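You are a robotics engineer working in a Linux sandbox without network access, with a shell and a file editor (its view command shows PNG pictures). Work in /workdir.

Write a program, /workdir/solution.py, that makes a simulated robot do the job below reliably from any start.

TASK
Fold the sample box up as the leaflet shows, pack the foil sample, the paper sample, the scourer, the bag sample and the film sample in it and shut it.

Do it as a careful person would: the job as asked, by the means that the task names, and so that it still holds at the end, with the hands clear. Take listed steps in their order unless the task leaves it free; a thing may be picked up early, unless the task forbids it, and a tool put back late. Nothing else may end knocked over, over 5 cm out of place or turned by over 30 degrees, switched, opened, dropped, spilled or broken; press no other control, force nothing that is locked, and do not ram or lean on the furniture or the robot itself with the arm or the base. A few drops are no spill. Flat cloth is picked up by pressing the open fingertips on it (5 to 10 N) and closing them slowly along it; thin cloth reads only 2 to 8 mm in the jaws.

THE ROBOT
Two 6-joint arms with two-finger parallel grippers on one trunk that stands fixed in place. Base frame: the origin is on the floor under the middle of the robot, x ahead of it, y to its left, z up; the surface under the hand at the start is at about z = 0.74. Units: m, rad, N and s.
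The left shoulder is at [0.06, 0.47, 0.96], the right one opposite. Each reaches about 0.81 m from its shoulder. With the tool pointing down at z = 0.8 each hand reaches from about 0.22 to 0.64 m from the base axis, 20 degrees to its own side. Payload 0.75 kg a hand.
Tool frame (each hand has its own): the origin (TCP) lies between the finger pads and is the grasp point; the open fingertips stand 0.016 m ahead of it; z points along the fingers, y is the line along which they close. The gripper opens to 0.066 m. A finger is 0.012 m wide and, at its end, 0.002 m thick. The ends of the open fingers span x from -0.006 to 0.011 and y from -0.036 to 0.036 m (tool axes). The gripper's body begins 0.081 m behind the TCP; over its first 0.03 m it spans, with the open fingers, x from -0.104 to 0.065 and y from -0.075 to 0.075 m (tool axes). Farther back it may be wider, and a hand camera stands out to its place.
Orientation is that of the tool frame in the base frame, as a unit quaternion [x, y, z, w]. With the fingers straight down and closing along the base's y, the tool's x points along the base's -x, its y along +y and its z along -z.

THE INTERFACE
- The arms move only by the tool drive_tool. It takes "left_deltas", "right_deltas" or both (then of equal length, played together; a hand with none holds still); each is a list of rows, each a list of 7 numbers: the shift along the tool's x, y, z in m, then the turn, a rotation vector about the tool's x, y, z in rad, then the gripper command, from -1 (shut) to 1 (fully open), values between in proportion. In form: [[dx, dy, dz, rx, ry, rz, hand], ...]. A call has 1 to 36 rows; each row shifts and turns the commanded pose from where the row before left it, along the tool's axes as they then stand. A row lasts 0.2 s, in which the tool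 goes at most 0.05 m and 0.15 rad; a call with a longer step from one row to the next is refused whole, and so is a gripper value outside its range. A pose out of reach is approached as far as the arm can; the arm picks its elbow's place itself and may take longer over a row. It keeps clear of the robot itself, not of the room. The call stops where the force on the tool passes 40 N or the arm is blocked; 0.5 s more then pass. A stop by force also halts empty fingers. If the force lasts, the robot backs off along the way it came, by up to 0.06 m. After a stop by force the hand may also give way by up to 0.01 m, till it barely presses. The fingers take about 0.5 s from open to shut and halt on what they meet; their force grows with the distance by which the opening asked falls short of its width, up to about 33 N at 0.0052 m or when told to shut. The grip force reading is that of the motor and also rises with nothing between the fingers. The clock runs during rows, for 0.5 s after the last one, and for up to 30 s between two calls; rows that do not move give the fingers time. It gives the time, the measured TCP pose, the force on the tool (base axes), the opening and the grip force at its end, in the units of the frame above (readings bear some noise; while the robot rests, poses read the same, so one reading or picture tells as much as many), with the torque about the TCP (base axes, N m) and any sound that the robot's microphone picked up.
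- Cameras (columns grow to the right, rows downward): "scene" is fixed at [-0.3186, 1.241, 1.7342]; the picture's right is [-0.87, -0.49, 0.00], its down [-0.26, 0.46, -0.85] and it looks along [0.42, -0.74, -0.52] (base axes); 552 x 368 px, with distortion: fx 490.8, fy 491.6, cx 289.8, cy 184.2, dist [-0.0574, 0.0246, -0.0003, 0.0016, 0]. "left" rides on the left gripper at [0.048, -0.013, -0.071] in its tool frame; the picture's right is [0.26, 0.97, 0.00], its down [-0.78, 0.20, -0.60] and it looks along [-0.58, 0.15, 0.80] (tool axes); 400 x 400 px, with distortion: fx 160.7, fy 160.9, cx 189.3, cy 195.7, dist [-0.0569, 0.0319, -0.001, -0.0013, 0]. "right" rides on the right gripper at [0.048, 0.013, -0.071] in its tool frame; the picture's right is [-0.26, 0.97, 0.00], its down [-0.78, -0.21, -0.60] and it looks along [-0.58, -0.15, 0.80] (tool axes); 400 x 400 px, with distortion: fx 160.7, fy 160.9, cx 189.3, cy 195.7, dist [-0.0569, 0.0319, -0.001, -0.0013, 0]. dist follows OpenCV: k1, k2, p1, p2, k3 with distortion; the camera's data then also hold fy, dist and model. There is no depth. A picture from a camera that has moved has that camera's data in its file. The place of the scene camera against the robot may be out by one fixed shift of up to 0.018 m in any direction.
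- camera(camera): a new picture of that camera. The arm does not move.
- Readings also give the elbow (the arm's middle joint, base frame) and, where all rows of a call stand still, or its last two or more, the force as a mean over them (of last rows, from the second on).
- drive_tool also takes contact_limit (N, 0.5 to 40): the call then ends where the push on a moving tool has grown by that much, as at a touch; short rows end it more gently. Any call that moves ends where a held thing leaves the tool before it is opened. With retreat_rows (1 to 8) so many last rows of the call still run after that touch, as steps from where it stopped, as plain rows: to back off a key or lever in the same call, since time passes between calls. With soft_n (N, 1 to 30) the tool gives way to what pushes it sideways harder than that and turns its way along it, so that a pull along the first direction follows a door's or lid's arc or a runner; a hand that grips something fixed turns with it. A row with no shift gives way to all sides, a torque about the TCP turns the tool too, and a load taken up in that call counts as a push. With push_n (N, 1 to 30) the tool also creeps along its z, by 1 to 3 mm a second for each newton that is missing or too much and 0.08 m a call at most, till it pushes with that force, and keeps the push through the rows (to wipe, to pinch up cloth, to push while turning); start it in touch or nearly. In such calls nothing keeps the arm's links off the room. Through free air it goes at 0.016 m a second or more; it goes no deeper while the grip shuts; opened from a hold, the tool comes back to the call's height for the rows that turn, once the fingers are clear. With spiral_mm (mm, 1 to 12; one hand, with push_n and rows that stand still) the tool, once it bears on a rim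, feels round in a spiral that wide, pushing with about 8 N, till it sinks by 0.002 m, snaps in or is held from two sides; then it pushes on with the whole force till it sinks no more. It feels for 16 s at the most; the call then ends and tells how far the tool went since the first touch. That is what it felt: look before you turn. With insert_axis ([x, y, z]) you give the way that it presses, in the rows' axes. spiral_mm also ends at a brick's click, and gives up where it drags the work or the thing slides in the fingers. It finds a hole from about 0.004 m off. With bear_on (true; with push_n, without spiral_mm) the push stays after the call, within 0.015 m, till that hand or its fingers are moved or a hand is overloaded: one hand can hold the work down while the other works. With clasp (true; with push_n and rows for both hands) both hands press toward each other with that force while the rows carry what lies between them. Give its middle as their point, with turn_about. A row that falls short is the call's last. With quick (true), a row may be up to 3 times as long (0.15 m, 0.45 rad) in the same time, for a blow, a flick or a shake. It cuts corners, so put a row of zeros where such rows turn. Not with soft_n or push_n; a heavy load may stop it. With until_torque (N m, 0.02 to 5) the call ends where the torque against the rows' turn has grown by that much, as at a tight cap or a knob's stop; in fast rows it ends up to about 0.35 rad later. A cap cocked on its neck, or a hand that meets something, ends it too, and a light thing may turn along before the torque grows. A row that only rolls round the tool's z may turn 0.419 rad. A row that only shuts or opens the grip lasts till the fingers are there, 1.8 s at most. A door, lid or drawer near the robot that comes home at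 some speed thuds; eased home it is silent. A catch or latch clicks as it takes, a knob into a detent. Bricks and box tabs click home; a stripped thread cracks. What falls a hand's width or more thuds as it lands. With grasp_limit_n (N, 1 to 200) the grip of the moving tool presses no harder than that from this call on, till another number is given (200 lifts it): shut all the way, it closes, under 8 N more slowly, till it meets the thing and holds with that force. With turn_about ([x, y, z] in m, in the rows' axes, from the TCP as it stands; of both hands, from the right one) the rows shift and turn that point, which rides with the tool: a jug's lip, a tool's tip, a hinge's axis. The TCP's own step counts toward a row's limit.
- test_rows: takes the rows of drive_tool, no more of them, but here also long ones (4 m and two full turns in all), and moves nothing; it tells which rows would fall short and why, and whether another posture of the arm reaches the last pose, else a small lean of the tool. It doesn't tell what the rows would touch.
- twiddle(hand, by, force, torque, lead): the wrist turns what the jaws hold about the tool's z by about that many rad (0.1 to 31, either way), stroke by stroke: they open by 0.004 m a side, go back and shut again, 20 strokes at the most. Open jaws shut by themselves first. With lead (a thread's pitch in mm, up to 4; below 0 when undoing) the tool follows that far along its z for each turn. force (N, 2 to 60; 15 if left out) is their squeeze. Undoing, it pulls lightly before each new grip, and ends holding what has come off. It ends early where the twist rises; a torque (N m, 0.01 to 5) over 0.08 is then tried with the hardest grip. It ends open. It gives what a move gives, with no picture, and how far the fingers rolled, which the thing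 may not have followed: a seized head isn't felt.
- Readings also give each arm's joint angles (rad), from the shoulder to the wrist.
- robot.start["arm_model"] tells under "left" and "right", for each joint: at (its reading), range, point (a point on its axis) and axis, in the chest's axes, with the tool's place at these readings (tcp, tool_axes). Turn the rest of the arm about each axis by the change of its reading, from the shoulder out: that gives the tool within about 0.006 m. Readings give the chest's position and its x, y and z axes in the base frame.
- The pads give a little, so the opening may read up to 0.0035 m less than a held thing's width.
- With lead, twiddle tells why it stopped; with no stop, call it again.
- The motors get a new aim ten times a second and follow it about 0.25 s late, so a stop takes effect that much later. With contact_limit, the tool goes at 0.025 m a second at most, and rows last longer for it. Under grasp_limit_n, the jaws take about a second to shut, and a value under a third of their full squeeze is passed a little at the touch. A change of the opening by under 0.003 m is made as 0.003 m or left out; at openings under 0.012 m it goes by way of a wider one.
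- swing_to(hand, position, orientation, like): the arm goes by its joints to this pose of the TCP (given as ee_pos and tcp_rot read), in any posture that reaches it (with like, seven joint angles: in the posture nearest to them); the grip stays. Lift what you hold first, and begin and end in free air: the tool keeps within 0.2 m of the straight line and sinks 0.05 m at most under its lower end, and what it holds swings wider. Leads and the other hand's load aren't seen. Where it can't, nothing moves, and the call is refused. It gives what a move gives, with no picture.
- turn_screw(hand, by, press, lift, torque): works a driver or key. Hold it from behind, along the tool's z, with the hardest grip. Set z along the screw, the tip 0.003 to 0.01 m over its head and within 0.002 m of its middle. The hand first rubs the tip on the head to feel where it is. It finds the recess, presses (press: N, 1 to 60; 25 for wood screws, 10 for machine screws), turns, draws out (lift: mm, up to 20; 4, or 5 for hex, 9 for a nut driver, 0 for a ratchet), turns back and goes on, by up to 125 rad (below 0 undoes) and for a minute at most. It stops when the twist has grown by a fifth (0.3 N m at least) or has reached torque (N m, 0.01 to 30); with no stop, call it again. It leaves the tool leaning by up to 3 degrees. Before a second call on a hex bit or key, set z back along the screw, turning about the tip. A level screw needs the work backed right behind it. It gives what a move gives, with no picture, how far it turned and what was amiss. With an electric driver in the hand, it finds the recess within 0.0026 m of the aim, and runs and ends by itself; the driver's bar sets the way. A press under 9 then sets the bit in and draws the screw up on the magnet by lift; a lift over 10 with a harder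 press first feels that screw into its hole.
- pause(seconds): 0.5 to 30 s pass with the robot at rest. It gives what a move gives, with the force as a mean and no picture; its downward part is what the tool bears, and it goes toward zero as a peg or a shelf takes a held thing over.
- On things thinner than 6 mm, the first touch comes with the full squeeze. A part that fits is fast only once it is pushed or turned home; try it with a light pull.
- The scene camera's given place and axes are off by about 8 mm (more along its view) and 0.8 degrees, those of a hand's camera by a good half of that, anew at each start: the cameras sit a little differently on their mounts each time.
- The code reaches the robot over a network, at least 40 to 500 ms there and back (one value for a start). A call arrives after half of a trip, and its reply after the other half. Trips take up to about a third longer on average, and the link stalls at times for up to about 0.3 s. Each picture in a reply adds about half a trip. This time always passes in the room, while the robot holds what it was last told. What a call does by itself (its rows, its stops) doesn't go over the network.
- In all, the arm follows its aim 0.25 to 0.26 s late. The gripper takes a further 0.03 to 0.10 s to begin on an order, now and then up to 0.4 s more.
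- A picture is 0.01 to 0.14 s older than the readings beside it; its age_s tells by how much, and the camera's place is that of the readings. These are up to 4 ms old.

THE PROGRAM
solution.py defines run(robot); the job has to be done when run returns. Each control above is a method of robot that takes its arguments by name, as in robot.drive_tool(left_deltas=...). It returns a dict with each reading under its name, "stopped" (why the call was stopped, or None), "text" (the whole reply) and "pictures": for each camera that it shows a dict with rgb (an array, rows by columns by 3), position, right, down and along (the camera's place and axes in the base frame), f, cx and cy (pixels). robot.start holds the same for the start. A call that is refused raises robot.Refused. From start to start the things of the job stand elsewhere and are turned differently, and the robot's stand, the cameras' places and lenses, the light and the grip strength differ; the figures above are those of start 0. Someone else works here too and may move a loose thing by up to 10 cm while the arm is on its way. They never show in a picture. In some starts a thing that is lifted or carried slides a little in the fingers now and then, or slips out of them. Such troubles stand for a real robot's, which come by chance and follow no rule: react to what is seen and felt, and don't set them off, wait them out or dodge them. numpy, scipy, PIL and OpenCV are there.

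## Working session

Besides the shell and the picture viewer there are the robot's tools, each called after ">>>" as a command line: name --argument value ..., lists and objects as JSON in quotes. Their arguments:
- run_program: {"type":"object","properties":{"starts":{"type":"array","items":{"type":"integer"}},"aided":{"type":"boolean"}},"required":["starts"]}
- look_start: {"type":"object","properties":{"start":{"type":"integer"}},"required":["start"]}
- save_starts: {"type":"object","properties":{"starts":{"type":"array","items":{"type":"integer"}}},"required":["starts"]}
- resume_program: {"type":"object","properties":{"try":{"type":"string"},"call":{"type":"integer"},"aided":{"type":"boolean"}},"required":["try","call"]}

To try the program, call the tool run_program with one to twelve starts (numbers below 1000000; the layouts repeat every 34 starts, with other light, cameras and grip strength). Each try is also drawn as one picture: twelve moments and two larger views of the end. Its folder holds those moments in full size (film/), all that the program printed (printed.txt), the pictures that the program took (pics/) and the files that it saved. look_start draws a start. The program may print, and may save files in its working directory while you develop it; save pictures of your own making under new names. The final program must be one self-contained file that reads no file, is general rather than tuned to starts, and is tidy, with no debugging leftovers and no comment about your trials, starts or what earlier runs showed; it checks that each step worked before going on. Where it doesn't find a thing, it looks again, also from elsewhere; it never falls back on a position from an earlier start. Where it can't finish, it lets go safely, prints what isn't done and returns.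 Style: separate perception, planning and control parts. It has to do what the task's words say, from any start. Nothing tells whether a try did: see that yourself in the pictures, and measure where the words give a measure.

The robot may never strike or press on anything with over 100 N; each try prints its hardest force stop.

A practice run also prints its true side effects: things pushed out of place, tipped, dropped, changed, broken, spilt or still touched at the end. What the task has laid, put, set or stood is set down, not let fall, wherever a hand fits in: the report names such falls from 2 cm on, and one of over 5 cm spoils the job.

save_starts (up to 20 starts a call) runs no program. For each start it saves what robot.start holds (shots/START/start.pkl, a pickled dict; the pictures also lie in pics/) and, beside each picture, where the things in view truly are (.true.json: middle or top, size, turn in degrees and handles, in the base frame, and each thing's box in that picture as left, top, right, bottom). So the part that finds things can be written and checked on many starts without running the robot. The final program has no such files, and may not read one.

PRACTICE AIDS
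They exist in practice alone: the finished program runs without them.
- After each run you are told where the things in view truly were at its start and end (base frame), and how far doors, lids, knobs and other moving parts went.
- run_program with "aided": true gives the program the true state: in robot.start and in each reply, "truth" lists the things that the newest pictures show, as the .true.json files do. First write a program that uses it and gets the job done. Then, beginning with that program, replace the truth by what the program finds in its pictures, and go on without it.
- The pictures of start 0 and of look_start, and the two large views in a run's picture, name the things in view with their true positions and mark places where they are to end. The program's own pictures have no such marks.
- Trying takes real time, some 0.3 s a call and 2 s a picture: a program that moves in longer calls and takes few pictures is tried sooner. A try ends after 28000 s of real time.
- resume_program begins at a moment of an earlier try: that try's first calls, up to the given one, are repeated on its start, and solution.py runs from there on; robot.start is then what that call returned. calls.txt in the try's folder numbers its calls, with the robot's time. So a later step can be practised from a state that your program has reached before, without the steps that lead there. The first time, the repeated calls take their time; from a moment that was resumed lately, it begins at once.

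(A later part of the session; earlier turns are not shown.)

```bash
cd /workdir; cat src/c_perception.py; ls src dev tmp | head -120
```

```text
# ======================================================================================================
# Perception
# ======================================================================================================

CARD_HUE = np.array([0.27, -0.095])     # log(R/G) and log(B/G) of the card, less those of the table
FINE = 3                                # silhouettes are drawn this much finer than the picture

Edges = namedtuple("Edges", "chosen pixels normals")


def camera_of(picture):
    """Pose of a picture's camera as the robot gives it."""
    left, _, right = np.linalg.svd(np.array([picture["right"], picture["down"], picture["along"]], float).T)
    return frame(left @ right, np.array(picture["position"]) * 1000)


def sample_at(image, pixels):
    """The image's values at these pixels; nan outside it."""
    return map_coordinates(image, [pixels[..., 1], pixels[..., 0]], order=1, cval=np.nan)


class View:
    """A picture, with its colours taken relative to the table's and the pose of its camera."""

    def __init__(self, picture, camera, table_hue=None):
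        self.lens = {key: picture[key] for key in ("f", "fy", "cx", "cy", "dist")}
        self.camera = camera
        logs = np.log(cv2.GaussianBlur(picture["rgb"].astype(np.float32), (0, 0), 0.7) + 6)
        self.light, hue = logs.max(2), logs[..., ::2] - logs[..., 1:2]
        self.table_hue = self.find_table_hue(hue) if table_hue is None else table_hue
        self.hue = hue - self.table_hue.astype(np.float32)
        red, blue = self.hue[..., 0], self.hue[..., 1]
        along, across = np.moveaxis(self.hue @ np.array([CARD_HUE, CARD_HUE[::-1] * [-1, 1]]).T, -1, 0) / (CARD_HUE @ CARD_HUE)
        lit = self.light > 3.9
        # Card in the shade is a deeper brown than card in the light, whereas the robot's dark parts are grey.
        known = (lit & (blue < np.maximum(0.12 - 0.7 * red, -0.02)) & (blue > np.minimum(-0.13 - 1.2 * red, -0.18))
                 & (red > -0.1) & (red < 0.38 - 0.3 * blue) & ((red < 0.12) | (self.light - 2 * blue > 4.55)))
        self.card = np.where(known, np.clip(red / 0.26, 0, 1), np.nan).astype(np.float32)
        self.shade = np.where(known, self.light, np.nan).astype(np.float32)
        strangeness = np.hypot(across, along - np.clip(along, 0, 1.2))
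        self.other = np.where(lit, np.clip((strangeness - 0.15) / 0.3, 0, 1), np.nan).astype(np.float32)
        self.bare = np.where(lit, known & (red < 0.07), np.nan).astype(np.float32)

    def coloured(self, kind):
        """Where the picture has the colour that tells this kind of sample."""
        within = [((self.hue > bounds[::2]) & (self.hue < bounds[1::2])).all(2) for bounds in kind.hues]
        return (np.any(within, 0) & (self.light > 3.9)).astype(np.float32)

    def find_table_hue(self, hue):
        """The hue that is common on the work area together with the card's."""
        grid = np.mgrid[220:600:5, -500:450:5].reshape(2, -1).T
        pixels = self.project(np.c_[grid, np.full(len(grid), TABLE)])
        hues = np.stack([sample_at(hue[..., k], pixels) for k in (0, 1)], 1)[sample_at(self.light, pixels) > 4.1]
        counts = cv2.GaussianBlur(np.histogram2d(*hues.T, 200, [[-1, 1]] * 2)[0], (0, 0), 2)
        pairs = counts * np.roll(counts, -np.round(CARD_HUE * 100).astype(int), (0, 1))
        table = (np.array(np.unravel_index(pairs.argmax(), pairs.shape)) + 0.5) / 100 - 1
        near = hues[np.linalg.norm(hues - table, axis=1) < 0.07]
        return np.median(near, 0) if len(near) else table

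    def project(self, points, camera=None):
        """Pixels of base-frame points; points behind the camera fall far outside the picture."""
        local = apply(inverse(self.camera if camera is None else camera), points)
        flat = local[..., :2] / np.maximum(local[..., 2:], 1.0)
        flat *= 2.5 / np.maximum(np.linalg.norm(flat, axis=-1, keepdims=True), 2.5)
        x, y = flat[..., 0], flat[..., 1]
        k1, k2, p1, p2, k3 = self.lens["dist"]
        r2 = x * x + y * y
        radial = 1 + r2 * (k1 + r2 * (k2 + r2 * k3))
        return np.stack([self.lens["f"] * (x * radial + 2 * p1 * x * y + p2 * (r2 + 2 * x * x)) + self.lens["cx"],
                         self.lens["fy"] * (y * radial + p1 * (r2 + 2 * y * y) + 2 * p2 * x * y) + self.lens["cy"]], -1)

    def draw(self, shape, pixels, fine=1):
        """The silhouette of a shape whose edge points lie at these pixels."""
        mask = np.zeros(np.array(self.light.shape) * fine, np.uint8)
        corners = np.round(((pixels + 0.5) * fine - 0.5) * 16).astype(np.int32)
        for piece in shape.pieces:
            cv2.fillConvexPoly(mask, cv2.convexHull(corners[piece]), 1, shift=4)
        return mask

    def outline(self, shape, frames, camera=None):
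        """The shape's edge points that lie on its silhouette, with the outward normals there."""
        pixels = self.project(shape.placed(frames), camera)
        along = self.project(shape.placed(frames, along=1.0), camera) - pixels
        normals = along[:, ::-1] * [1, -1] / (np.linalg.norm(along, axis=1, keepdims=True) + 1e-9)
        mask = self.draw(shape, pixels, FINE)

        def covered(offset):
            spots = (pixels + offset * normals + 0.5) * FINE - 0.5
            return map_coordinates(mask, spots.T[::-1], order=0, cval=1).astype(int)

        sense = covered(-3) - covered(3)
        normals *= sense[:, None]
        chosen = np.flatnonzero(shape.plain & (sense != 0) & (covered(0.7) == 0))
        return Edges(chosen, pixels[chosen], normals[chosen])

    def misfit(self, shape, frames, edges, camera=None):
        """By how many pixels the shape's edge points miss the edges found for them."""
        pixels = self.project(shape.placed(frames, edges.chosen), camera)
        return ((pixels - edges.pixels) * edges.normals).sum(1)


def find_edges(member, outline, reach):
    """Moves an outline's points along their normals to where `member` falls from 1 to 0."""
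    offsets = np.arange(-reach - 3.5, reach + 3.6, 0.5)
    profile = sample_at(member, outline.pixels[:, None] + offsets[:, None] * outline.normals[:, None])
    windows = np.lib.stride_tricks.sliding_window_view(profile, 13, axis=1)
    fall = np.nan_to_num(windows @ np.array([1, 1, 1, 1, 1, 1, 0, -1, -1, -1, -1, -1, -1]) / 6)
    offsets = offsets[6:-6]
    best = 1 + (fall * np.exp(-(offsets / reach) ** 2 / 5))[:, 1:-1].argmax(1)
    before, peak, after = (fall[np.arange(len(best)), best + k] for k in (-1, 0, 1))
    good = (peak > 0.4) & (np.minimum(before, after) > 0.3) & (np.maximum(before, after) < peak + 0.03)
    offset = offsets[best] + np.clip((after - before) / np.maximum(2 * peak - before - after, 1e-3) / 4, -0.5, 0.5)
    return Edges(outline.chosen[good], (outline.pixels + offset[:, None] * outline.normals)[good], outline.normals[good])


def agreement(member, outline):
    """Counts the outline's points that the picture bears out and those that it contradicts."""
    inner, outer = (sample_at(member, outline.pixels + k * outline.normals) for k in (-3, 3))
    return np.array([((inner > 0.5) & (outer < 0.5)).sum(), ((inner < 0.4) | (outer > 0.8)).sum()])


def box_agreement(views, box):
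    """The share of the box's visible outline that these views bear out."""
    agreed, contradicted = sum(agreement(view.card, view.outline(box.shape, box.frames())) for view in views)
    return agreed / (agreed + contradicted + 3)


def search_box(views, box, span, turn):
    """The place, within `span` and `turn` of the box's, at which its silhouette covers the card best."""
    step = span / 12
    moves = np.mgrid[-span:span + 1:step, -span:span + 1:step, 0:1].reshape(3, -1).T
    yaws = box.place[2] + np.linspace(-turn, turn, 2 * int(turn / step * 3) + 1)
    scores = np.zeros((len(yaws), len(moves)))
    for view in views:
        votes = np.nan_to_num(2 * view.card - 1)
        for k, yaw in enumerate(yaws):
            frames = box.changed(np.r_[box.place[:2], yaw]).frames()
            outline = view.outline(box.shape, frames)
            points = box.shape.placed(frames, outline.chosen[::2])
            outward = 1.2 * step * outline.normals[::2] @ view.camera[:3, :2].T
            for side in (-1, 1):
                pixels = view.project(points + side * outward + moves[:, None])
                scores[k] -= side * np.nansum(sample_at(votes, pixels), 1)
    k, best = np.unravel_index((scores - np.linalg.norm(moves, axis=1) / 50).argmax(), scores.shape)
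    return box.changed(np.r_[box.place[:2] + moves[best, :2], yaws[k]])


def match_blank(view, box):
    """Finds the flat blank's edges in a view whose camera pose is only roughly known; None if it isn't there."""
    frames, values = box.frames(), np.zeros(6)

    def camera(values):
        return view.camera @ frame(turned(values[:3]), values[3:])

    for reach in (30, 20, 14, 9, 6, 4, 3, 3):
        edges = find_edges(view.card, view.outline(box.shape, frames, camera(values)), reach)
        if len(edges.chosen) < 25:
            return None
        values, _ = robust_fit(lambda v: view.misfit(box.shape, frames, edges, camera(v)), values, 0,
                               [0.1] * 3 + [15] * 3, max(0.5, reach / 4), 3)
    agreed, contradicted = agreement(view.card, view.outline(box.shape, frames, camera(values)))
    return edges if contradicted < 0.1 * agreed else None


def calibrate(shots, box):
    """Fits the arms' errors and the blank's place to shots of (linkage, joint readings, view, edges).

    Sets the errors, and returns the box and each shot's typical misfit in pixels.
    """
    arms = list(dict.fromkeys(shot[0] for shot in shots))

    def misfits(values):
        frames, errors = box.changed(values[:3]).frames(), dict(zip(arms, values[3:].reshape(-1, 18)))
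        return [view.misfit(box.shape, frames, edges, arm.camera_pose(q, errors[arm])) for arm, q, view, edges in shots]

    values = np.concatenate([box.place] + [arm.errors for arm in arms])
    prior, spread = np.r_[box.place, np.zeros(18 * len(arms))], np.r_[200, 200, 50, np.tile(Linkage.ERROR_SPREAD, len(arms))]
    for scale in (8, 2, 0.7):
        values, _ = robust_fit(lambda v: np.concatenate(misfits(v)), values, prior, spread, scale)
    for arm, errors in zip(arms, values[3:].reshape(-1, 18)):
        arm.errors = errors
    return box.changed(values[:3]), [np.percentile(np.abs(misfit), 75) for misfit in misfits(values)]


def track_box(views, box, loose):
    """Refits the box's place and the creases in `loose`, each of which is sought within its range of angles."""
    votes = [np.nan_to_num(2 * view.card - 1) for view in views]

    def cover(box):
        points = box.shape.placed(box.frames())
        return sum(vote[view.draw(box.shape, view.project(points)) > 0].sum() for view, vote in zip(views, votes))

    def varied(values):
        return box.changed(values[:3], dict(zip(loose, values[3:])))

    for name, (low, high) in loose.items():
        expected = box.angles[name]
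        box = max((box.changed(angles={name: angle}) for angle in np.arange(low, high + 1, 4)),
                  key=lambda trial: cover(trial) - abs(trial.angles[name] - expected))
    values = prior = np.r_[box.place, [box.angles[name] for name in loose]]
    for reach in (10, 7, 5, 3, 3):
        found = [find_edges(view.card, view.outline(box.shape, varied(values).frames()), reach) for view in views]

        def misfits(values):
            frames = varied(values).frames()
            return np.concatenate([view.misfit(box.shape, frames, edges) for view, edges in zip(views, found)])

        values, doubt = robust_fit(misfits, values, prior, [8, 8, 3] + [8] * len(loose), max(0.6, reach / 4))
    return varied(values), doubt


def angle_by_contrast(views, box, name, low, high):
    """The angle of a panel that stands in front of other card, where its edges show as changes of brightness."""
    chosen = box.shape.pieces[list(PANELS).index(name)]

    def contrast(view, frames):
        pixels, ahead = (view.project(box.shape.placed(frames, chosen, along)) for along in (0.0, 1.0))
        lengths = np.linalg.norm(ahead - pixels, axis=1)
        normals = (ahead - pixels)[:, ::-1] * [1, -1] / (lengths[:, None] + 1e-9)
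        change = sample_at(view.shade, pixels + 1.5 * normals) - sample_at(view.shade, pixels - 1.5 * normals)
        return np.nansum(np.sqrt(lengths) * np.minimum(np.abs(change), 0.3))

    return max(range(low, high + 1), key=lambda angle: sum(contrast(view, box.changed(angles={name: angle}).frames()) for view in views))


def search_sample(view, kind, area, base=0.0):
    """The best place for a sample within an area (x0, x1, y0, y1), and its score from 0 to 2."""
    cell, rim = 4, 100
    xs, ys = np.arange(area[0] - rim, area[1] + rim, cell), np.arange(area[2] - rim, area[3] + rim, cell)
    pixels = view.project(np.stack(np.meshgrid(xs, ys, TABLE + base + 0.6 * kind.height, indexing="ij"), -1)[:, :, 0])
    other, colour = (np.nan_to_num(sample_at(image, pixels)) for image in (view.other, view.coloured(kind)))
    offsets, inside = np.moveaxis(np.mgrid[-96:97:cell, -96:97:cell], 0, -1), np.s_[rim // cell:-rim // cell]
    best = (-1.0, None)
    for yaw in range(0, 180, 6):
        beyond = (np.abs(offsets @ rot("z", yaw)[:2, :2]) - kind.size[:2] / 2).max(2)
        body, ring = (mask / mask.sum() for mask in (beyond < 0, (beyond > 6) & (beyond < 20)))
        score = (cv2.filter2D(other, -1, body - ring) + np.minimum(cv2.filter2D(colour, -1, body) / kind.share, 1))[inside, inside]
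        i, j = np.unravel_index(score.argmax(), score.shape)
        if score[i, j] > best[0]:
            best = (float(score[i, j]), np.array([xs[inside][i], ys[inside][j], yaw], float))
    return best


def fit_sample(view, kind, pose_of, values, spread):
    """Refines the values from which `pose_of` gives a sample's pose, by the sample's outline."""
    prior = values
    for reach in (12, 8, 5, 4):
        edges = find_edges(view.other, view.outline(kind.shape, pose_of(values)[None]), reach)
        if len(edges.chosen) < 8:
            break
        values, _ = robust_fit(lambda v: view.misfit(kind.shape, pose_of(v)[None], edges), values, prior, spread, reach / 4)
    return values


def find_sample(views, kind, area, base=0.0):
    """The place (x, y, yaw) of a sample within an area, from the view that shows it best; None if none does."""
    (score, place), view = max(((search_sample(view, kind, area, base), view) for view in views), key=lambda hit: hit[0][0])
    if score < 1.3:
        return None
    return fit_sample(view, kind, lambda place: kind.pose(place, base), place, [8, 8, 6])


def shows_bare_table(views, points):
    """Whether each of these points is seen as bare table in one of the views."""
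    return np.any([sample_at(view.bare, view.project(points)) > 0.5 for view in views], 0).all()


def find_wall(views):
    """The line (x, y, yaw) along which the bare table ends at the wall on the robot's right."""
    def score(place):
        strips = [apply(on_table(*place), [(x, y, 0) for x in range(-200, 301, 10)]) for y in (6, 18, -6, -18)]
        return sum(np.nansum([1, 1, -1, -1] @ sample_at(view.bare, view.project(np.array(strips)))) for view in views)

    return max(((450, y, yaw) for y in range(-540, -840, -6) for yaw in range(-12, 13, 2)), key=score)


dev:
base.py
bundle.py
bundle2.py
dry.py
dry2.py
e.py
fake.py
flat.py
h1.py
h2.py
hist.py
lastdefs.py
lib.py
lib0.py
lk.py
mont.py
o.sh
rect.py
retrack.py
roll.py
tmpl.py
tr.py

src:
a_geometry.py
b_models.py
c_perception.py
d_planning.py
e_control.py
e_moves.py
e_moves2.py
f_job.py
z_dev.py

tmp:
a.png
cal5.pkl
cal8.pkl
col.py
design.py
design2.py
dry
geo.py
hs.py
hs2.py
hs3.py
hs4.py
kp.npy
kp.py
kp2.py
kp3.py
kp4.py
kp5.py
kp6.py
lay.py
left.png
m0.png
m1.png
m2.png
o
o1
o2
q.py
right.png
scene.png
src_090
t.py
t1.py
t2.py
t3.py
t4.py
t5.py
t6.py
top.py
```

```bash
cd /workdir; for s in 37 40 44; do echo == $s; cat runs/093_start$s/out.txt | cut -c1-170 | sed -n '1,200p' | tail -48; done; cat dev/roll.py; cat dev/lk.py; nproc
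```

```text
== 37
  #110 t202 [334.0, 20.4, 0.1] e(2 2 0.1) a0.99 
4 #110 t202 fold up the far side
  #128 t236 [325.1, 18.9, 1.9] e(3 3 0.9) a0.99 fs=20/19
  #146 t268 [325.9, 19.1, 2.2] e(5 2 0.2) a0.98 fs=92/90 ffe=-36/-38 fbe=-39/-38
5 #146 t268 fold in the far ears
  #159 STOP stopped in row 7 (left hand): the held thing left the tool; the commanded pose is now the measured one
  #165 t308 [325.5, 25.4, 4.1] e(4 0 1.1) a0.96 fs=89/87 ffe=98/98 ~fbe=-39/-34
  #189 t358 [326.7, 23.2, 2.3] e(5 2 0.3) a0.97 fs=92/91 fbe=93/92
6 #189 t358 place the blank for its near side
  #196 t368 [326.0, 24.1, 2.2] e(3 3 0.2) a0.99 
  #207 t388 [413.0, 29.3, -2.8] e(4 4 0.2) a0.99 
7 #207 t388 fold up the near side
  #224 t418 [416.0, 28.4, -3.3] e(3 4 0.7) a0.99 ns=18/18
  #241 t449 [421.0, 25.5, -4.0] e(3 5 1.0) a0.98 ~fbe=93/81 ns=86/88 nfe=-34/-36 nbe=-34/-36
8 #241 t449 fold in the near ears
  #246 STOP stopped in row 25 (left hand): the arm was blocked; the commanded pose is now the measured one
 ! Backing off: stopped in row 25 (left hand): the arm was blocked; the commanded pose is now the measured one
  #261 t489 [422.7, 20.2, -3.4] e(3 4 0.6) a0.97 ~fbe=93/77 ns=98/86 nfe=48/51
  #282 t532 [422.4, 20.4, -4.3] e(3 4 0.7) a0.99 ~fbe=93/77 ns=88/88 nfe=93/92
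  #306 t585 [425.2, 27.5, -6.1] e(2 2 0.9) a0.99 ~ffe=98/93 ~fbe=93/76 ns=103/88 nbe=103/93
9 #306 t585 raise the front wall
  #326 t622 [427.7, 20.9, -6.8] e(3 5 0.2) a0.90 iw=18/16 ~ffe=98/91 ~ns=103/88
  #339 t649 [427.9, 19.8, -7.0] e(3 5 1.0) a0.85 iw=62/58 ~ffe=98/91 ~fbe=93/76 ~ns=103/88 ~nbe=103/93
  #349 t669 [427.1, 19.6, -6.8] e(3 6 0.2) a0.88 fw=23/21 iw=57/58 ~ffe=98/91 ~fbe=93/76 ~ns=103/88 ~nbe=103/93
10 #349 t669 roll the inner wall over and latch it
  #358 STOP stopped in row 3 (left hand): the held thing left the tool; the commanded pose is now the measured one
  #369 STOP stopped in row 3 (left hand): the held thing left the tool; the commanded pose is now the measured one
  #373 heard: click, click
  #377 latch_front_wall True
  #382 t732 [428.5, 11.4, -5.9] e(1 4 1.1) a0.99 fw=89/90 ~wt=90/80 ~iw=90/99 fs=90/91 ns=91/89 ~nbe=103/93
11 #382 t732 crease the lid's wings and flap
  #400 t767 [429.9, 10.9, -5.6] e(2 3 0.4) a0.99 ~wt=90/80 ~fbe=93/76 ~nbe=103/93 nw=26/19
  #417 t798 [425.6, 12.8, -6.9] e(2 4 1.1) a0.99 ~wt=90/80 ~fbe=93/76 fw=21/20 ~nbe=103/93 ~nw=26/19
  #434 t829 [426.3, 17.5, -7.1] e(1 3 0.9) a0.99 ~wt=90/80 ~iw=90/99 f=24/19 ~nbe=103/93 ~nw=26/19
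  #450 t862 [425.6, 20.2, -4.1] e(2 3 0.9) a0.99 ~iw=90/99 ~fbe=93/76 ~nbe=103/93 nw=91/92
  #461 t885 [425.7, 17.9, -5.3] e(2 3 0.7) a0.99 ~iw=90/99 ~fbe=93/76 fw=91/90 ~nbe=103/93
  #471 t903 [425.0, 17.4, -5.2] e(1 2 0.8) a0.99 ~iw=90/99 f=57/56 ~fbe=93/76 ~nbe=103/93
12 #471 t903 raise the back wall
  #491 t946 [422.9, 18.1, -5.9] e(2 1 0.1) a0.99 ~wt=90/72 ~iw=90/107 bw=21/16 ~fbe=93/86 ~nbe=103/93
13 #491 t946 pack the foil sample
  #504 pick_up foil sample  g33.2
  #525 pick_up foil sample  g33.2
  #546 pick_up foil sample  g33.2
  #567 pick_up foil sample  g33.2
  #588 pick_up foil sample  g33.2
  #609 pick_up foil sample  g33.2
FAILED it did not take
end #621 t1160 fw=90 wt=72 iw=107 bw=16 ld=6 f=55 fs=88 ffe=90 fbe=86 fw=90 ns=89 nfe=90 nbe=93 nw=90
== 40
  #101 t133 [417.0, -20.8, -8.1] e(-3 1 0.9) a0.99 
  #112 t148 [341.4, 22.8, 0.1] e(-4 1 0.1) a0.99 
4 #112 t148 fold up the far side
  #124 STOP stopped in row 3 (left hand): the held thing left the tool; the commanded pose is now the measured one
  #130 t175 [335.3, 21.6, 1.3] e(-3 1 0.3) a0.99 fs=19/19
  #148 t200 [335.9, 22.1, 1.5] e(-0 0 0.5) a0.97 fs=89/86 ffe=-33/-36 fbe=-37/-36
5 #148 t200 fold in the far ears
  #166 t230 [335.7, 22.5, 1.3] e(-2 1 0.3) a0.95 fs=87/86 ffe=94/91 ~fbe=-37/-31
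  #190 t269 [339.0, 18.2, -0.7] e(-2 0 0.3) a0.98 fs=88/86 fbe=91/90
6 #190 t269 place the blank for its near side
  #197 t277 [338.8, 19.0, -0.8] e(-2 1 0.2) a0.98 
  #208 t292 [410.5, 28.1, -3.5] e(-2 2 0.5) a0.99 
7 #208 t292 fold up the near side
  #225 t316 [417.4, 26.4, -4.7] e(-3 1 0.3) a0.99 ns=19/17
  #242 t340 [422.4, 22.1, -5.5] e(-3 2 0.5) a0.97 ~fbe=91/84 ns=83/85 nfe=-31/-34 nbe=-33/-34
8 #242 t340 fold in the near ears
  #247 STOP stopped in row 25 (left hand): the arm was blocked; the commanded pose is now the measured one
 ! Backing off: stopped in row 25 (left hand): the arm was blocked; the commanded pose is now the measured one
  #262 t372 [423.1, 18.3, -5.7] e(-2 1 0.3) a0.95 ~fbe=91/82 ns=81/82 nfe=51/51
  #283 t407 [422.5, 16.9, -5.7] e(-2 2 0.3) a0.95 ~fbe=91/80 ns=85/85 nfe=93/93
  #307 t450 [426.0, 14.9, -7.1] e(-1 -0 -0.1) a0.88 ~ffe=94/79 ~fbe=91/80 ns=83/86 nbe=90/91
9 #307 t450 raise the front wall
  #327 t478 [424.9, 9.9, -6.7] e(-1 2 0.3) a0.99 iw=13/13 ~ffe=94/79
  #340 t500 [425.7, 9.1, -6.9] e(-1 1 1.1) a0.95 iw=60/57 ~ffe=94/79 ~fbe=91/80
  #350 t515 [426.6, 10.3, -7.1] e(-0 2 0.9) a0.92 fw=20/18 iw=57/58 ~ffe=94/81 ~fbe=91/80
10 #350 t515 roll the inner wall over and latch it
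  #358 STOP stopped in row 3 (left hand): the held thing left the tool; the commanded pose is now the measured one
  #373 heard: click, click
  #377 latch_front_wall True
  #382 t566 [427.1, 5.4, -6.1] e(-5 1 0.9) a0.99 fw=88/90 fs=87/89 ns=92/89
11 #382 t566 crease the lid's wings and flap
  #400 t593 [429.6, 4.7, -5.2] e(-5 1 0.8) a0.99 ~fbe=91/80 nw=33/19
  #417 t617 [425.8, 5.8, -6.5] e(-5 1 0.5) a0.99 ~fbe=91/80 fw=23/20 ~nw=33/19
  #434 t641 [426.7, 9.7, -6.8] e(-5 -0 1.2) a0.99 f=25/18 ~fbe=91/80 ~nw=33/19
  #450 t667 [424.8, 17.6, 0.6] e(-5 -0 0.6) a0.99 ~fbe=91/80 nw=92/75
  #461 t688 [424.8, 16.2, -1.5] e(-5 1 0.5) a0.96 ~fbe=91/80 fw=85/88 ~nw=92/75
  #471 t703 [423.4, 15.1, -1.1] e(-6 0 0.9) a0.85 f=59/57 ~fbe=91/80 ~nw=92/75
12 #471 t703 raise the back wall
  #491 t737 [422.7, 10.2, -1.6] e(-5 0 0.4) a0.98 ~wt=90/81 ~iw=90/98 bw=17/18
13 #491 t737 pack the foil sample
  #504 pick_up foil sample  g33.3
  #525 pick_up foil sample  g33.3
  #546 pick_up foil sample  g33.3
  #567 pick_up foil sample  g33.3
  #588 pick_up foil sample  g33.1
  #609 pick_up foil sample  g33.3
FAILED it did not take
end #621 t893 fw=90 wt=81 iw=98 bw=18 ld=-1 f=57 fs=89 ffe=90 fbe=87 fw=88 ns=89 nfe=90 nbe=90 nw=75
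== 44
0 #0 t0 find the blank and calibrate the arms
  cal [434.7  32.9   4.2] [-6.3  0.9  0.2] [ 1.1  0.2 -0.4 -3.5  2.   0.2] [ 0.2 -0.5  0.3 -1.3  1.8 -1.9]
1 #42 t62 find the samples
   sc[-6  0  0] ba[ -9   1 180] fi[-8  0  0] fo[-8  2 -2] pa[ -6  -2 181]
2 #53 t80 clear a space to work in
  #64 pick_up bag sample  g25.2
  #86 pick_up paper sample  g33.3
3 #97 t156 place the blank for its far side
  #101 t162 [434.0, 32.9, 4.2] e(-7 1 0.2) a0.99 
  #112 t180 [341.3, 27.4, 1.4] e(-8 1 -0.6) a0.99 
4 #112 t180 fold up the far side
  #124 STOP stopped in row 2 (left hand): the held thing left the tool; the commanded pose is now the measured one
  #130 t210 [332.7, 26.3, 3.2] e(-6 1 0.2) a0.99 fs=18/18
  #148 t239 [332.6, 26.6, 3.4] e(-4 1 -0.6) a0.97 fs=91/88 ffe=-34/-36 fbe=-37/-36
5 #148 t239 fold in the far ears
  #166 t273 [330.5, 27.2, 3.8] e(-6 1 -0.2) a0.98 fs=90/89 ffe=94/91
  #185 STOP stopped in row 7 (right hand): the held thing left the tool; the commanded pose is now the measured one
  #191 t319 [330.8, 16.8, -0.2] e(-5 -0 -0.2) a0.98 fs=87/86 fbe=98/97
6 #191 t319 place the blank for its near side
  #198 t327 [330.2, 18.5, -0.4] e(-6 1 -0.4) a0.96 
  #209 t345 [409.6, 28.2, -3.0] e(-6 1 -0.0) a0.99 
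  #220 t362 [416.3, 29.9, -3.0] e(-7 1 0.0) a0.99 
7 #220 t362 fold up the near side
  #237 t388 [421.7, 28.9, -3.9] e(-6 1 0.1) a0.99 ns=18/17
  #255 t417 [435.0, 23.0, -5.0] e(-8 1 -0.0) a0.95 ~fbe=98/89 ns=108/81 nfe=18/-7 nbe=12/-7
8 #255 t417 fold in the near ears
 ! Backing off: the jaws missed the near front ear
  #274 t448 [440.3, 25.1, -5.2] e(-7 1 -0.2) a0.96 ~fbe=98/87 ns=81/81 nfe=-4/-7 ~nbe=12/-7
  #295 t489 [440.7, 25.6, -5.1] e(-7 1 -0.1) a0.99 ~fbe=98/79 ns=82/82 nfe=91/92 ~nbe=12/-7
  #319 t535 [440.9, 23.3, -4.6] e(-10 -2 0.4) a0.99 ~ffe=94/82 ~fbe=98/79 ns=86/82 nbe=98/94
9 #319 t535 raise the front wall
  #339 t567 [442.9, 20.2, -5.6] e(-9 2 0.4) a0.97 iw=16/14 ~ffe=94/81
  #352 t591 [443.8, 19.7, -6.2] e(-9 3 -0.2) a0.93 iw=60/56 ~ffe=94/81 ~fbe=98/79
  #362 t608 [444.3, 19.3, -6.3] e(-9 2 -0.3) a0.93 fw=22/19 iw=56/57 ~ffe=94/83 ~fbe=98/79
10 #362 t608 roll the inner wall over and latch it
  #370 STOP stopped in row 2 (left hand): the held thing left the tool; the commanded pose is now the measured one
  #381 STOP stopped in row 1 (left hand): the held thing left the tool; the commanded pose is now the measured one
  #393 latch_front_wall False
  #398 t670 [444.3, 19.3, -6.3] e(76 -127 70.7) a0.01 fw=90/89 ~wt=90/50 ~iw=90/112 ~bw=0/-7 fs=87/89 ~fbe=98/79 ns=86/88
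 ! Backing off: the box does not look as it should
FAILED the box does not look as it should
end #402 t675 fw=53 wt=36 iw=73 bw=-4 ld=-0 f=0 fs=89 ffe=90 fbe=79 fw=0 ns=81 nfe=86 nbe=93 nw=0
"""python3 dev/roll.py RUN A B"""
exec(open('/workdir/dev/lk.py').read())
r=sys.argv[1]; job=state(r); off=gauge(r)
for n,c,k,rep,T in log(r):
    if int(sys.argv[2])<=n<=int(sys.argv[3]) and c=='drive_tool':
        box=tbox(dict(truth=T),off); gap=rep['left_finger_gap']*1000
        P,Q=[inverse(box.pose)@job.arms[h].true_pose(np.delete(np.array(rep[h+'_joint angles']),2)) for h in HANDS]
        B,A=[apply(P,[4,s*(gap+1)/2,16]) for s in (1,-1)]
        print(n,'B(%.0f %.0f) A(%.0f %.0f) w%.0f g%.0f/%.0f F(%.0f %.0f %.0f)'%(*B[1:],*A[1:],bearing(B[1:]-[91,1.5]),gap,rep['left_grasp_force'],*rep['left_ft_force']),*['%.0f'%box.angles[p] for p in ('front wall','wall top','inner wall','far side','near side','far front ear')],
          *(['r(%.0f %.0f %.0f) %.0f'%(*apply(Q,[8.5,0,16]),rep['right_ft_force'][2])] if 'right_deltas' in k else []),'STOP'*bool(rep['stopped']),'click'*('click' in rep['text']))
exec(open('/workdir/dev/lib.py').read())
def rundir(r): return sorted(glob.glob('/workdir/runs/%s*'%r))[-1]
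def looks(r): return pickle.load(open(rundir(r)+'/looks.pkl','rb'))
def log(r): return pickle.load(open(rundir(r)+'/log.pkl','rb'))
def view_of(l): return View(l['picture'],l['camera'],l['hue'])
NAMES={n:n.replace('far','left').replace('near','right').replace('wing','lid wing').replace('flap','lid flap') for n in PANELS}
def true_angles(l): return {n:l['truth'][m]['now'] for n,m in NAMES.items() if m in l['truth'] and 'now' in l['truth'][m]}
def tbox(l,off=(2,7.7,.6)):
    b=l['truth']['sample box']; return Box(np.array([b['centre'][0]*1000,b['centre'][1]*1000,wrap(b['yaw']+180)])+off,true_angles(l))
def draw_all(l,box,k=2,crop=None,alledges=False):
    v=view_of(l); o=v.outline(box.shape,box.frames()); im=cv2.resize(l['picture']['rgb'],None,fx=k,fy=k,interpolation=cv2.INTER_CUBIC)
    inner,outer=(sample_at(v.card,o.pixels+j*o.normals) for j in (-3,3))
    if alledges:
        for p in v.project(box.shape.placed(box.frames())): cv2.circle(im,(int((p[0]+.5)*k),int((p[1]+.5)*k)),0,(0,0,255),-1)
    for p,i,u in zip(o.pixels,inner,outer): cv2.circle(im,(int((p[0]+.5)*k),int((p[1]+.5)*k)),1,(0,255,0) if i>.5 and u<.5 else (255,0,0) if i<.4 or u>.6 else (255,255,0),-1)
    return im if crop is None else im[:crop*k]
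class _U(pickle.Unpickler):
    def persistent_load(s,p): return None if p=='robot' else globals()[p]
def state(r,n=None):
    fs=sorted(glob.glob(rundir(r)+'/state_*.pkl'),key=lambda f:int(f.split('_')[-1][:-4]))
    if not fs: return state(*re.findall(r"\('(\d+_start\d+)', ?(\d+)\)",open(rundir(r)+'/solution.py').read())[0][:1])
    return _U(open(fs[-1] if n is None else rundir(r)+'/state_%d.pkl'%n,'rb')).load()[0]
def trace(r,a,b,hands=HANDS,parts=(),off=None):
    job=state(r); G=log(r); L=looks(r)
    off=gauge(r) if off is None else off
    for n,c,k,rep,T in G:
        if a<=n<=b and 'time' in rep:
            box=tbox(dict(truth=T),off); s=''
            for h in hands:
                q=np.delete(np.array(rep[h+'_joint angles']),2); p=apply(inverse(box.pose)@job.arms[h].true_pose(q),[4,0,16])
                s+=' %s(%.0f %.0f %.0f)g%.0f/%.0f F(%.0f %.0f %.0f)'%(h[0],*p,rep[h+'_finger_gap']*1000,rep[h+'_grasp_force'],*rep[h+'_ft_force'])
            print(n,c[:2],'t%.0f'%rep['time'],'[%.0f %.0f %.1f]'%tuple(box.place),s,*['%.0f'%box.angles[p] for p in parts],rep['stopped'] or '')
def gauge(r):
    e=np.array([[float(x) for x in m] for m in re.findall(r' e\((\S+) (\S+) (\S+)\)',open(rundir(r)+'/out.txt').read())]); return np.median(e,0) if len(e) else np.zeros(3)
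2
```

```bash
cd /workdir; for a in "37 357 378" "40 357 378" "44 369 394" ; do set -- $a; echo == $1; python3 dev/roll.py 093_start$1 $2 $3; done
```

```text
== 37
357 B(96 9) A(54 35) w54 g49/0 F(2 -1 8) 85 9 122 91 89 92  
358 B(93 13) A(62 27) w79 g33/3 F(2 -2 -0) 89 9 135 91 90 90 STOP 
359 B(92 13) A(61 28) w83 g34/3 F(-3 2 -1) 89 9 134 91 90 90  
360 B(92 24) A(83 24) w88 g8/32 F(-10 8 2) 91 57 123 91 90 90  
361 B(92 24) A(83 24) w88 g8/32 F(-9 8 1) 90 58 122 91 90 90 r(2 -35 17) -7  
362 B(90 25) A(81 24) w91 g8/32 F(-7 6 2) 90 58 121 91 90 90 r(0 -35 141) -9  
364 B(91 24) A(82 23) w90 g8/31 F(-1 2 1) 90 59 121 91 90 90 r(-76 96 83) 8  
365 B(91 24) A(82 23) w90 g8/32 F(-2 1 1) 90 59 121 91 90 90 r(-76 100 71) 8  
366 B(91 24) A(82 23) w90 g8/32 F(-2 2 1) 90 59 121 91 90 90 r(-75 99 64) 10  
367 B(91 24) A(80 24) w89 g10/9 F(-24 21 2) 90 54 123 91 90 90  
368 B(93 22) A(82 22) w84 g10/6 F(-19 18 1) 90 56 121 91 90 90 r(-74 102 61) 10  
369 B(93 21) A(82 21) w85 g10/5 F(-12 10 -0) 90 56 121 91 89 90 r(-73 101 60) -1 STOP 
370 B(92 22) A(82 22) w88 g9/8 F(-13 12 0) 90 58 121 91 89 90 r(-73 100 61) 8  
371 B(92 21) A(81 21) w88 g9/3 F(-13 12 -1) 90 60 119 91 88 90 r(-73 100 60) 16  
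372 B(92 21) A(82 21) w88 g9/3 F(-11 10 1) 90 64 115 91 88 90 r(-73 100 61) 22  
373 B(92 21) A(81 21) w87 g10/4 F(-9 8 0) 90 80 100 91 89 90 r(-73 100 59) 24  click
374 B(97 22) A(75 21) w75 g20/0 F(4 -2 -1) 90 80 99 91 89 90  
375 B(101 22) A(79 21) w65 g20/0 F(2 -3 -1) 90 80 99 91 89 90 r(-70 106 89) -8  
376 B(101 22) A(79 21) w65 g20/0 F(4 -2 -2) 90 80 99 91 89 90 r(-63 58 176) -9  
377 B(108 131) A(86 131) w83 g20/0 F(-4 4 -9) 90 80 99 91 89 90  
== 40
357 B(93 28) A(47 56) w86 g53/8 F(1 -1 17) 84 7 99 84 86 101  
358 B(96 2) A(54 28) w4 g48/1 F(-10 6 2) 90 10 128 87 86 90 STOP 
359 B(95 3) A(53 28) w16 g48/1 F(-12 6 2) 90 10 128 87 86 90  
360 B(89 14) A(59 27) w101 g31/20 F(-19 12 -0) 90 22 129 87 86 90  
361 B(89 21) A(80 20) w94 g8/30 F(-23 23 1) 90 58 122 88 88 90  
362 B(89 21) A(80 21) w96 g8/30 F(-21 20 2) 90 58 121 88 88 90 r(1 -42 17) -7  
363 B(88 22) A(79 21) w99 g8/30 F(-17 18 2) 90 59 121 88 88 90 r(0 -39 140) -9  
365 B(89 22) A(79 21) w97 g8/30 F(-11 10 2) 90 59 120 88 88 90 r(-77 94 85) 6  
366 B(89 21) A(80 21) w97 g8/30 F(-10 9 3) 90 59 120 88 88 90 r(-75 93 70) 8  
367 B(89 21) A(80 21) w96 g8/30 F(-9 10 1) 90 59 120 88 88 90 r(-75 94 68) 7  
368 B(89 20) A(79 19) w97 g8/24 F(5 -6 3) 90 57 122 88 88 90  
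369 B(90 18) A(80 18) w95 g9/8 F(-23 23 -0) 90 59 120 88 88 90 r(-75 96 60) 10  
370 B(89 18) A(80 17) w95 g9/10 F(-11 11 2) 90 60 120 88 88 90 r(-74 96 60) 13  
371 B(90 18) A(79 17) w94 g9/4 F(-10 11 2) 90 67 113 88 88 90 r(-73 96 59) 20  
372 B(90 18) A(79 17) w94 g9/5 F(-10 10 3) 90 79 101 89 89 90 r(-73 95 58) 23  
373 B(90 18) A(79 17) w94 g9/5 F(-10 9 3) 90 80 100 89 89 90 r(-72 96 58) 28  click
374 B(94 23) A(72 22) w83 g20/0 F(8 -7 2) 90 85 94 89 89 90  
375 B(97 23) A(76 22) w74 g20/0 F(8 -6 2) 90 86 93 89 89 90 r(-73 98 74) -9  
376 B(97 23) A(76 22) w74 g20/0 F(6 -5 2) 90 86 93 89 89 90 r(-64 49 157) -9  
377 B(103 124) A(82 123) w84 g20/0 F(-2 3 -8) 90 86 93 89 89 90  
== 44
369 B(92 26) A(46 54) w88 g53/7 F(0 -1 15) 84 7 101 84 84 91  
370 B(97 6) A(55 31) w32 g48/1 F(-8 4 2) 88 10 128 89 89 90 STOP 
371 B(97 5) A(55 31) w32 g49/2 F(1 -3 0) 88 10 128 89 89 89  
372 B(89 13) A(57 27) w100 g34/4 F(-16 10 -0) 89 9 134 89 89 90  
373 B(87 23) A(78 23) w99 g8/21 F(-28 23 1) 91 56 123 90 90 90  
374 B(89 23) A(79 23) w96 g8/21 F(-26 20 1) 90 58 122 90 90 90 r(1 -41 19) -8  
375 B(88 24) A(78 23) w99 g8/21 F(-22 18 3) 90 58 121 90 90 90 r(2 -40 144) -8  
377 B(89 23) A(79 22) w97 g8/21 F(-14 11 2) 90 59 121 90 90 90 r(-77 89 84) 7  
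378 B(89 23) A(80 22) w95 g8/21 F(-12 10 2) 90 59 120 90 90 90 r(-79 92 70) 10  
379 B(89 23) A(80 23) w95 g8/21 F(-11 9 2) 90 59 120 90 90 90 r(-77 91 65) 9  
380 B(88 23) A(77 23) w98 g10/12 F(-13 10 3) 90 55 122 89 88 90  
381 B(89 21) A(79 21) w97 g8/24 F(-19 15 -1) 90 58 121 89 89 90 r(-74 93 64) -2 STOP 
382 B(88 21) A(79 21) w98 g8/25 F(-16 13 -2) 90 59 121 89 89 90 r(-74 93 63) 4  
383 B(89 21) A(80 21) w95 g8/24 F(-14 11 -2) 90 59 120 89 89 90 r(-75 94 62) 4  
384 B(89 21) A(80 21) w95 g8/25 F(-13 10 -2) 90 59 120 89 89 90 r(-75 94 61) 12  
385 B(89 21) A(80 20) w95 g8/25 F(-11 9 -2) 90 60 120 89 89 90 r(-75 94 60) 17  
386 B(89 21) A(80 20) w95 g8/24 F(-11 8 -2) 90 60 120 89 89 90 r(-76 94 62) 23  
387 B(89 18) A(80 18) w96 g8/25 F(10 -8 5) 90 60 119 89 89 90  
388 B(89 18) A(80 18) w96 g8/25 F(14 -11 6) 90 61 119 89 89 90  
389 B(89 19) A(80 19) w95 g8/26 F(-26 20 4) 90 61 119 89 89 90  
390 B(91 24) A(70 23) w89 g20/0 F(-26 21 1) 90 73 92 89 88 90  
391 B(91 18) A(71 17) w92 g18/2 F(5 -3 -0) 89 58 110 89 88 90 r(-72 94 93) -9  
392 B(90 17) A(70 16) w94 g18/2 F(3 -2 1) 89 58 110 89 88 90 r(-66 47 176) -9  
393 B(81 124) A(62 123) w94 g18/2 F(5 -5 -8) 89 56 110 89 88 90  
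```

```bash
cd /workdir; for a in "34 352 374" "47 365 390" ; do set -- $a; echo == $1; python3 dev/roll.py 093_start$1 $2 $3; done; cat dev/tr.py; cat dev/o.sh
```

```text
== 34
352 B(95 12) A(53 38) w69 g49/2 F(6 -2 7) 85 9 118 88 90 89  
353 B(92 14) A(58 30) w86 g36/1 F(-0 -0 1) 88 9 131 90 90 90 STOP 
354 B(91 15) A(59 30) w91 g34/4 F(-4 3 -0) 89 9 133 90 90 90  
355 B(90 26) A(81 26) w93 g8/31 F(-15 13 1) 91 57 123 90 90 90  
356 B(90 25) A(81 25) w92 g8/31 F(-14 12 2) 90 58 121 90 90 90 r(4 -36 17) -8  
357 B(90 25) A(81 25) w92 g8/31 F(-12 10 2) 90 58 121 90 90 90 r(3 -36 142) -9  
359 B(90 25) A(81 25) w93 g8/31 F(-7 6 2) 90 59 121 90 90 90 r(-74 93 83) 7  
360 B(89 26) A(80 25) w94 g8/31 F(-7 5 1) 90 59 121 90 90 90 r(-74 98 71) 9  
361 B(89 26) A(80 25) w95 g8/32 F(-8 5 1) 90 59 121 90 90 90 r(-71 96 66) 8  
362 B(91 24) A(80 24) w90 g10/9 F(4 -4 2) 90 54 122 90 90 90  
363 B(92 23) A(81 23) w88 g10/6 F(-7 6 -2) 90 57 121 90 90 90 r(-71 97 61) -1 STOP 
364 B(92 23) A(82 23) w87 g10/7 F(-5 6 -0) 90 57 121 90 90 90 r(-71 97 61) 3  
365 B(92 23) A(82 23) w87 g10/6 F(-7 6 -1) 90 58 120 90 90 90 r(-71 97 61) 9  
366 B(91 24) A(81 24) w89 g10/3 F(-4 4 0) 90 60 119 90 89 90 r(-71 96 60) -2 STOP 
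367 B(91 24) A(81 24) w90 g9/3 F(-4 4 0) 90 60 119 90 89 90 r(-71 97 60) 17  
368 B(92 24) A(81 24) w89 g9/3 F(-4 4 0) 90 64 116 90 89 90 r(-71 97 60) 21  
369 B(92 24) A(81 24) w89 g10/4 F(-3 3 -0) 90 80 100 90 89 90 r(-70 96 57) 23  click
370 B(96 27) A(74 27) w80 g20/0 F(-14 12 -1) 90 80 99 90 89 90  
371 B(98 27) A(76 27) w75 g20/0 F(-11 11 -1) 90 80 99 90 89 90 r(-68 101 91) -11  
372 B(98 28) A(76 27) w75 g20/0 F(-11 8 -1) 90 80 99 90 89 90 r(-63 52 172) -10  
373 B(104 137) A(83 136) w84 g20/0 F(9 -8 -5) 90 80 99 90 89 90  
== 47
365 B(93 25) A(47 53) w85 g53/7 F(1 -0 14) 86 7 101 84 87 99  
366 B(93 5) A(53 30) w60 g47/1 F(11 -6 -0) 88 10 125 88 88 89 STOP 
367 B(93 5) A(52 30) w60 g47/2 F(3 -5 -2) 88 10 125 88 88 89  
368 B(91 13) A(58 28) w89 g35/2 F(-14 10 0) 89 9 133 88 88 90  
369 B(91 22) A(82 22) w91 g8/29 F(-14 15 2) 90 57 122 89 89 90  
370 B(91 22) A(82 22) w91 g8/29 F(-13 14 2) 90 58 121 89 89 90 r(1 -43 15) -8  
371 B(90 22) A(81 22) w94 g8/29 F(-12 12 3) 90 58 121 89 89 90 r(2 -40 138) -9  
373 B(90 22) A(81 22) w92 g8/29 F(-9 8 2) 90 59 121 89 89 90 r(-75 93 86) 7  
374 B(90 23) A(81 22) w93 g8/29 F(-8 7 3) 90 59 121 89 89 90 r(-75 94 70) 8  
375 B(90 23) A(81 22) w92 g8/29 F(-6 7 1) 90 59 120 89 89 90 r(-75 95 67) 12  
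376 B(90 23) A(79 22) w92 g11/8 F(-12 13 2) 90 54 122 89 89 90  
377 B(92 22) A(81 21) w87 g10/6 F(-11 11 2) 90 57 121 89 89 90 r(-76 92 62) 10  
378 B(92 21) A(81 20) w87 g10/5 F(-5 6 0) 90 58 120 89 89 90 r(-76 93 62) 13  
379 B(92 21) A(80 20) w88 g10/3 F(0 0 1) 90 60 118 88 88 90 r(-76 93 61) 0 STOP 
380 B(91 21) A(77 20) w89 g13/2 F(0 -1 0) 90 57 116 88 88 90 r(-74 94 61) 0 STOP 
381 B(92 20) A(81 20) w88 g10/4 F(-1 -0 -0) 90 59 120 88 88 90 r(-76 94 61) 13  
382 B(92 20) A(82 20) w86 g10/3 F(-2 2 1) 90 60 119 88 88 90 r(-75 93 60) 18  
383 B(92 20) A(82 20) w88 g8/30 F(2 -2 0) 90 62 118 88 88 90 r(-75 94 61) 0 STOP 
384 B(91 20) A(81 20) w91 g8/30 F(-0 -0 -1) 90 61 118 88 88 90 r(-76 92 60) 25  
385 B(92 20) A(82 20) w88 g8/30 F(3 -2 6) 90 61 118 88 88 90  
386 B(91 20) A(82 19) w89 g8/30 F(14 -13 10) 90 62 118 88 88 90  
387 B(91 20) A(82 20) w89 g8/30 F(11 -10 11) 90 62 118 88 88 90  
388 B(95 19) A(73 19) w78 g20/0 F(1 -2 2) 90 71 96 88 88 90  
389 B(93 19) A(72 19) w85 g20/1 F(-6 5 2) 89 60 106 88 88 90 r(-74 93 90) -10  
390 B(93 19) A(72 19) w83 g20/1 F(-5 5 1) 89 60 106 88 88 90 r(-68 44 174) -10  
"""python3 dev/tr.py RUN A B HANDS(l|r|lr) part,part"""
exec(open('/workdir/dev/lk.py').read())
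import io,contextlib
AB={''.join(w[0] for w in n.split())+('d' if n=='lid' else ''):n for n in PANELS if n!='floor'}; AB['fw']='front wall'; AB['fwi']='far wing'; AB['nwi']='near wing'
f=io.StringIO()
with contextlib.redirect_stdout(f): trace(sys.argv[1],int(sys.argv[2]),int(sys.argv[3]),[h for h in HANDS if h[0] in sys.argv[4]],[AB[p] for p in sys.argv[5].split(',')] if len(sys.argv)>5 else ())
last=None
for l in f.getvalue().split('\n'):
    if ' dr ' in l:
        l=re.sub(r' dr t\d+','',l).replace('g66/0',''); b=re.search(r'\[.*?\]',l).group(0)
        print((l.replace(b,'') if b==last else l)[:130]); last=b
# sh dev/o.sh N [FROMSTEP]: compact out.txt of the last N runs, one line a step
for d in $(ls -d /workdir/runs/* | tail -${1:-1}); do echo "== $(basename $d)"; python3 - $d ${2:-3} <<'P'
import sys,re
out=[]; on=False
for l in open(sys.argv[1]+'/out.txt').read().split('\n'):
    m=re.match(r'(\d+) #(\d+) t(\d+) (.*)',l)
    if m:
        on=int(m[1])>=int(sys.argv[2]); name=m[4]
        if on: out.append('%s#%s'%(m[1],m[2]))
    elif l.startswith(('FAILED','end','Trace')): out.append(l[:150]); on=True
    elif on and l.strip():
        l=re.sub(r' \(the readings are.*|; the commanded pose.*| e\(.*?\)| t\d+| a(0\.9[3-9]|1.00)','',l.strip())
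        l=re.sub(r'\[(.*?)\]',lambda m:'[%s]'%' '.join('%.0f'%float(x) for x in m[1].split(',')) if 'place' in name or 'roll' in name or 'shut' in name else '',l) if l.startswith('#') and 'STOP' not in l else l
        if l.startswith('!'): l=l[:50]
        out[-1]+=' |'+re.sub(' +',' ',l)[:110]
print('\n'.join(out))
P
done
```

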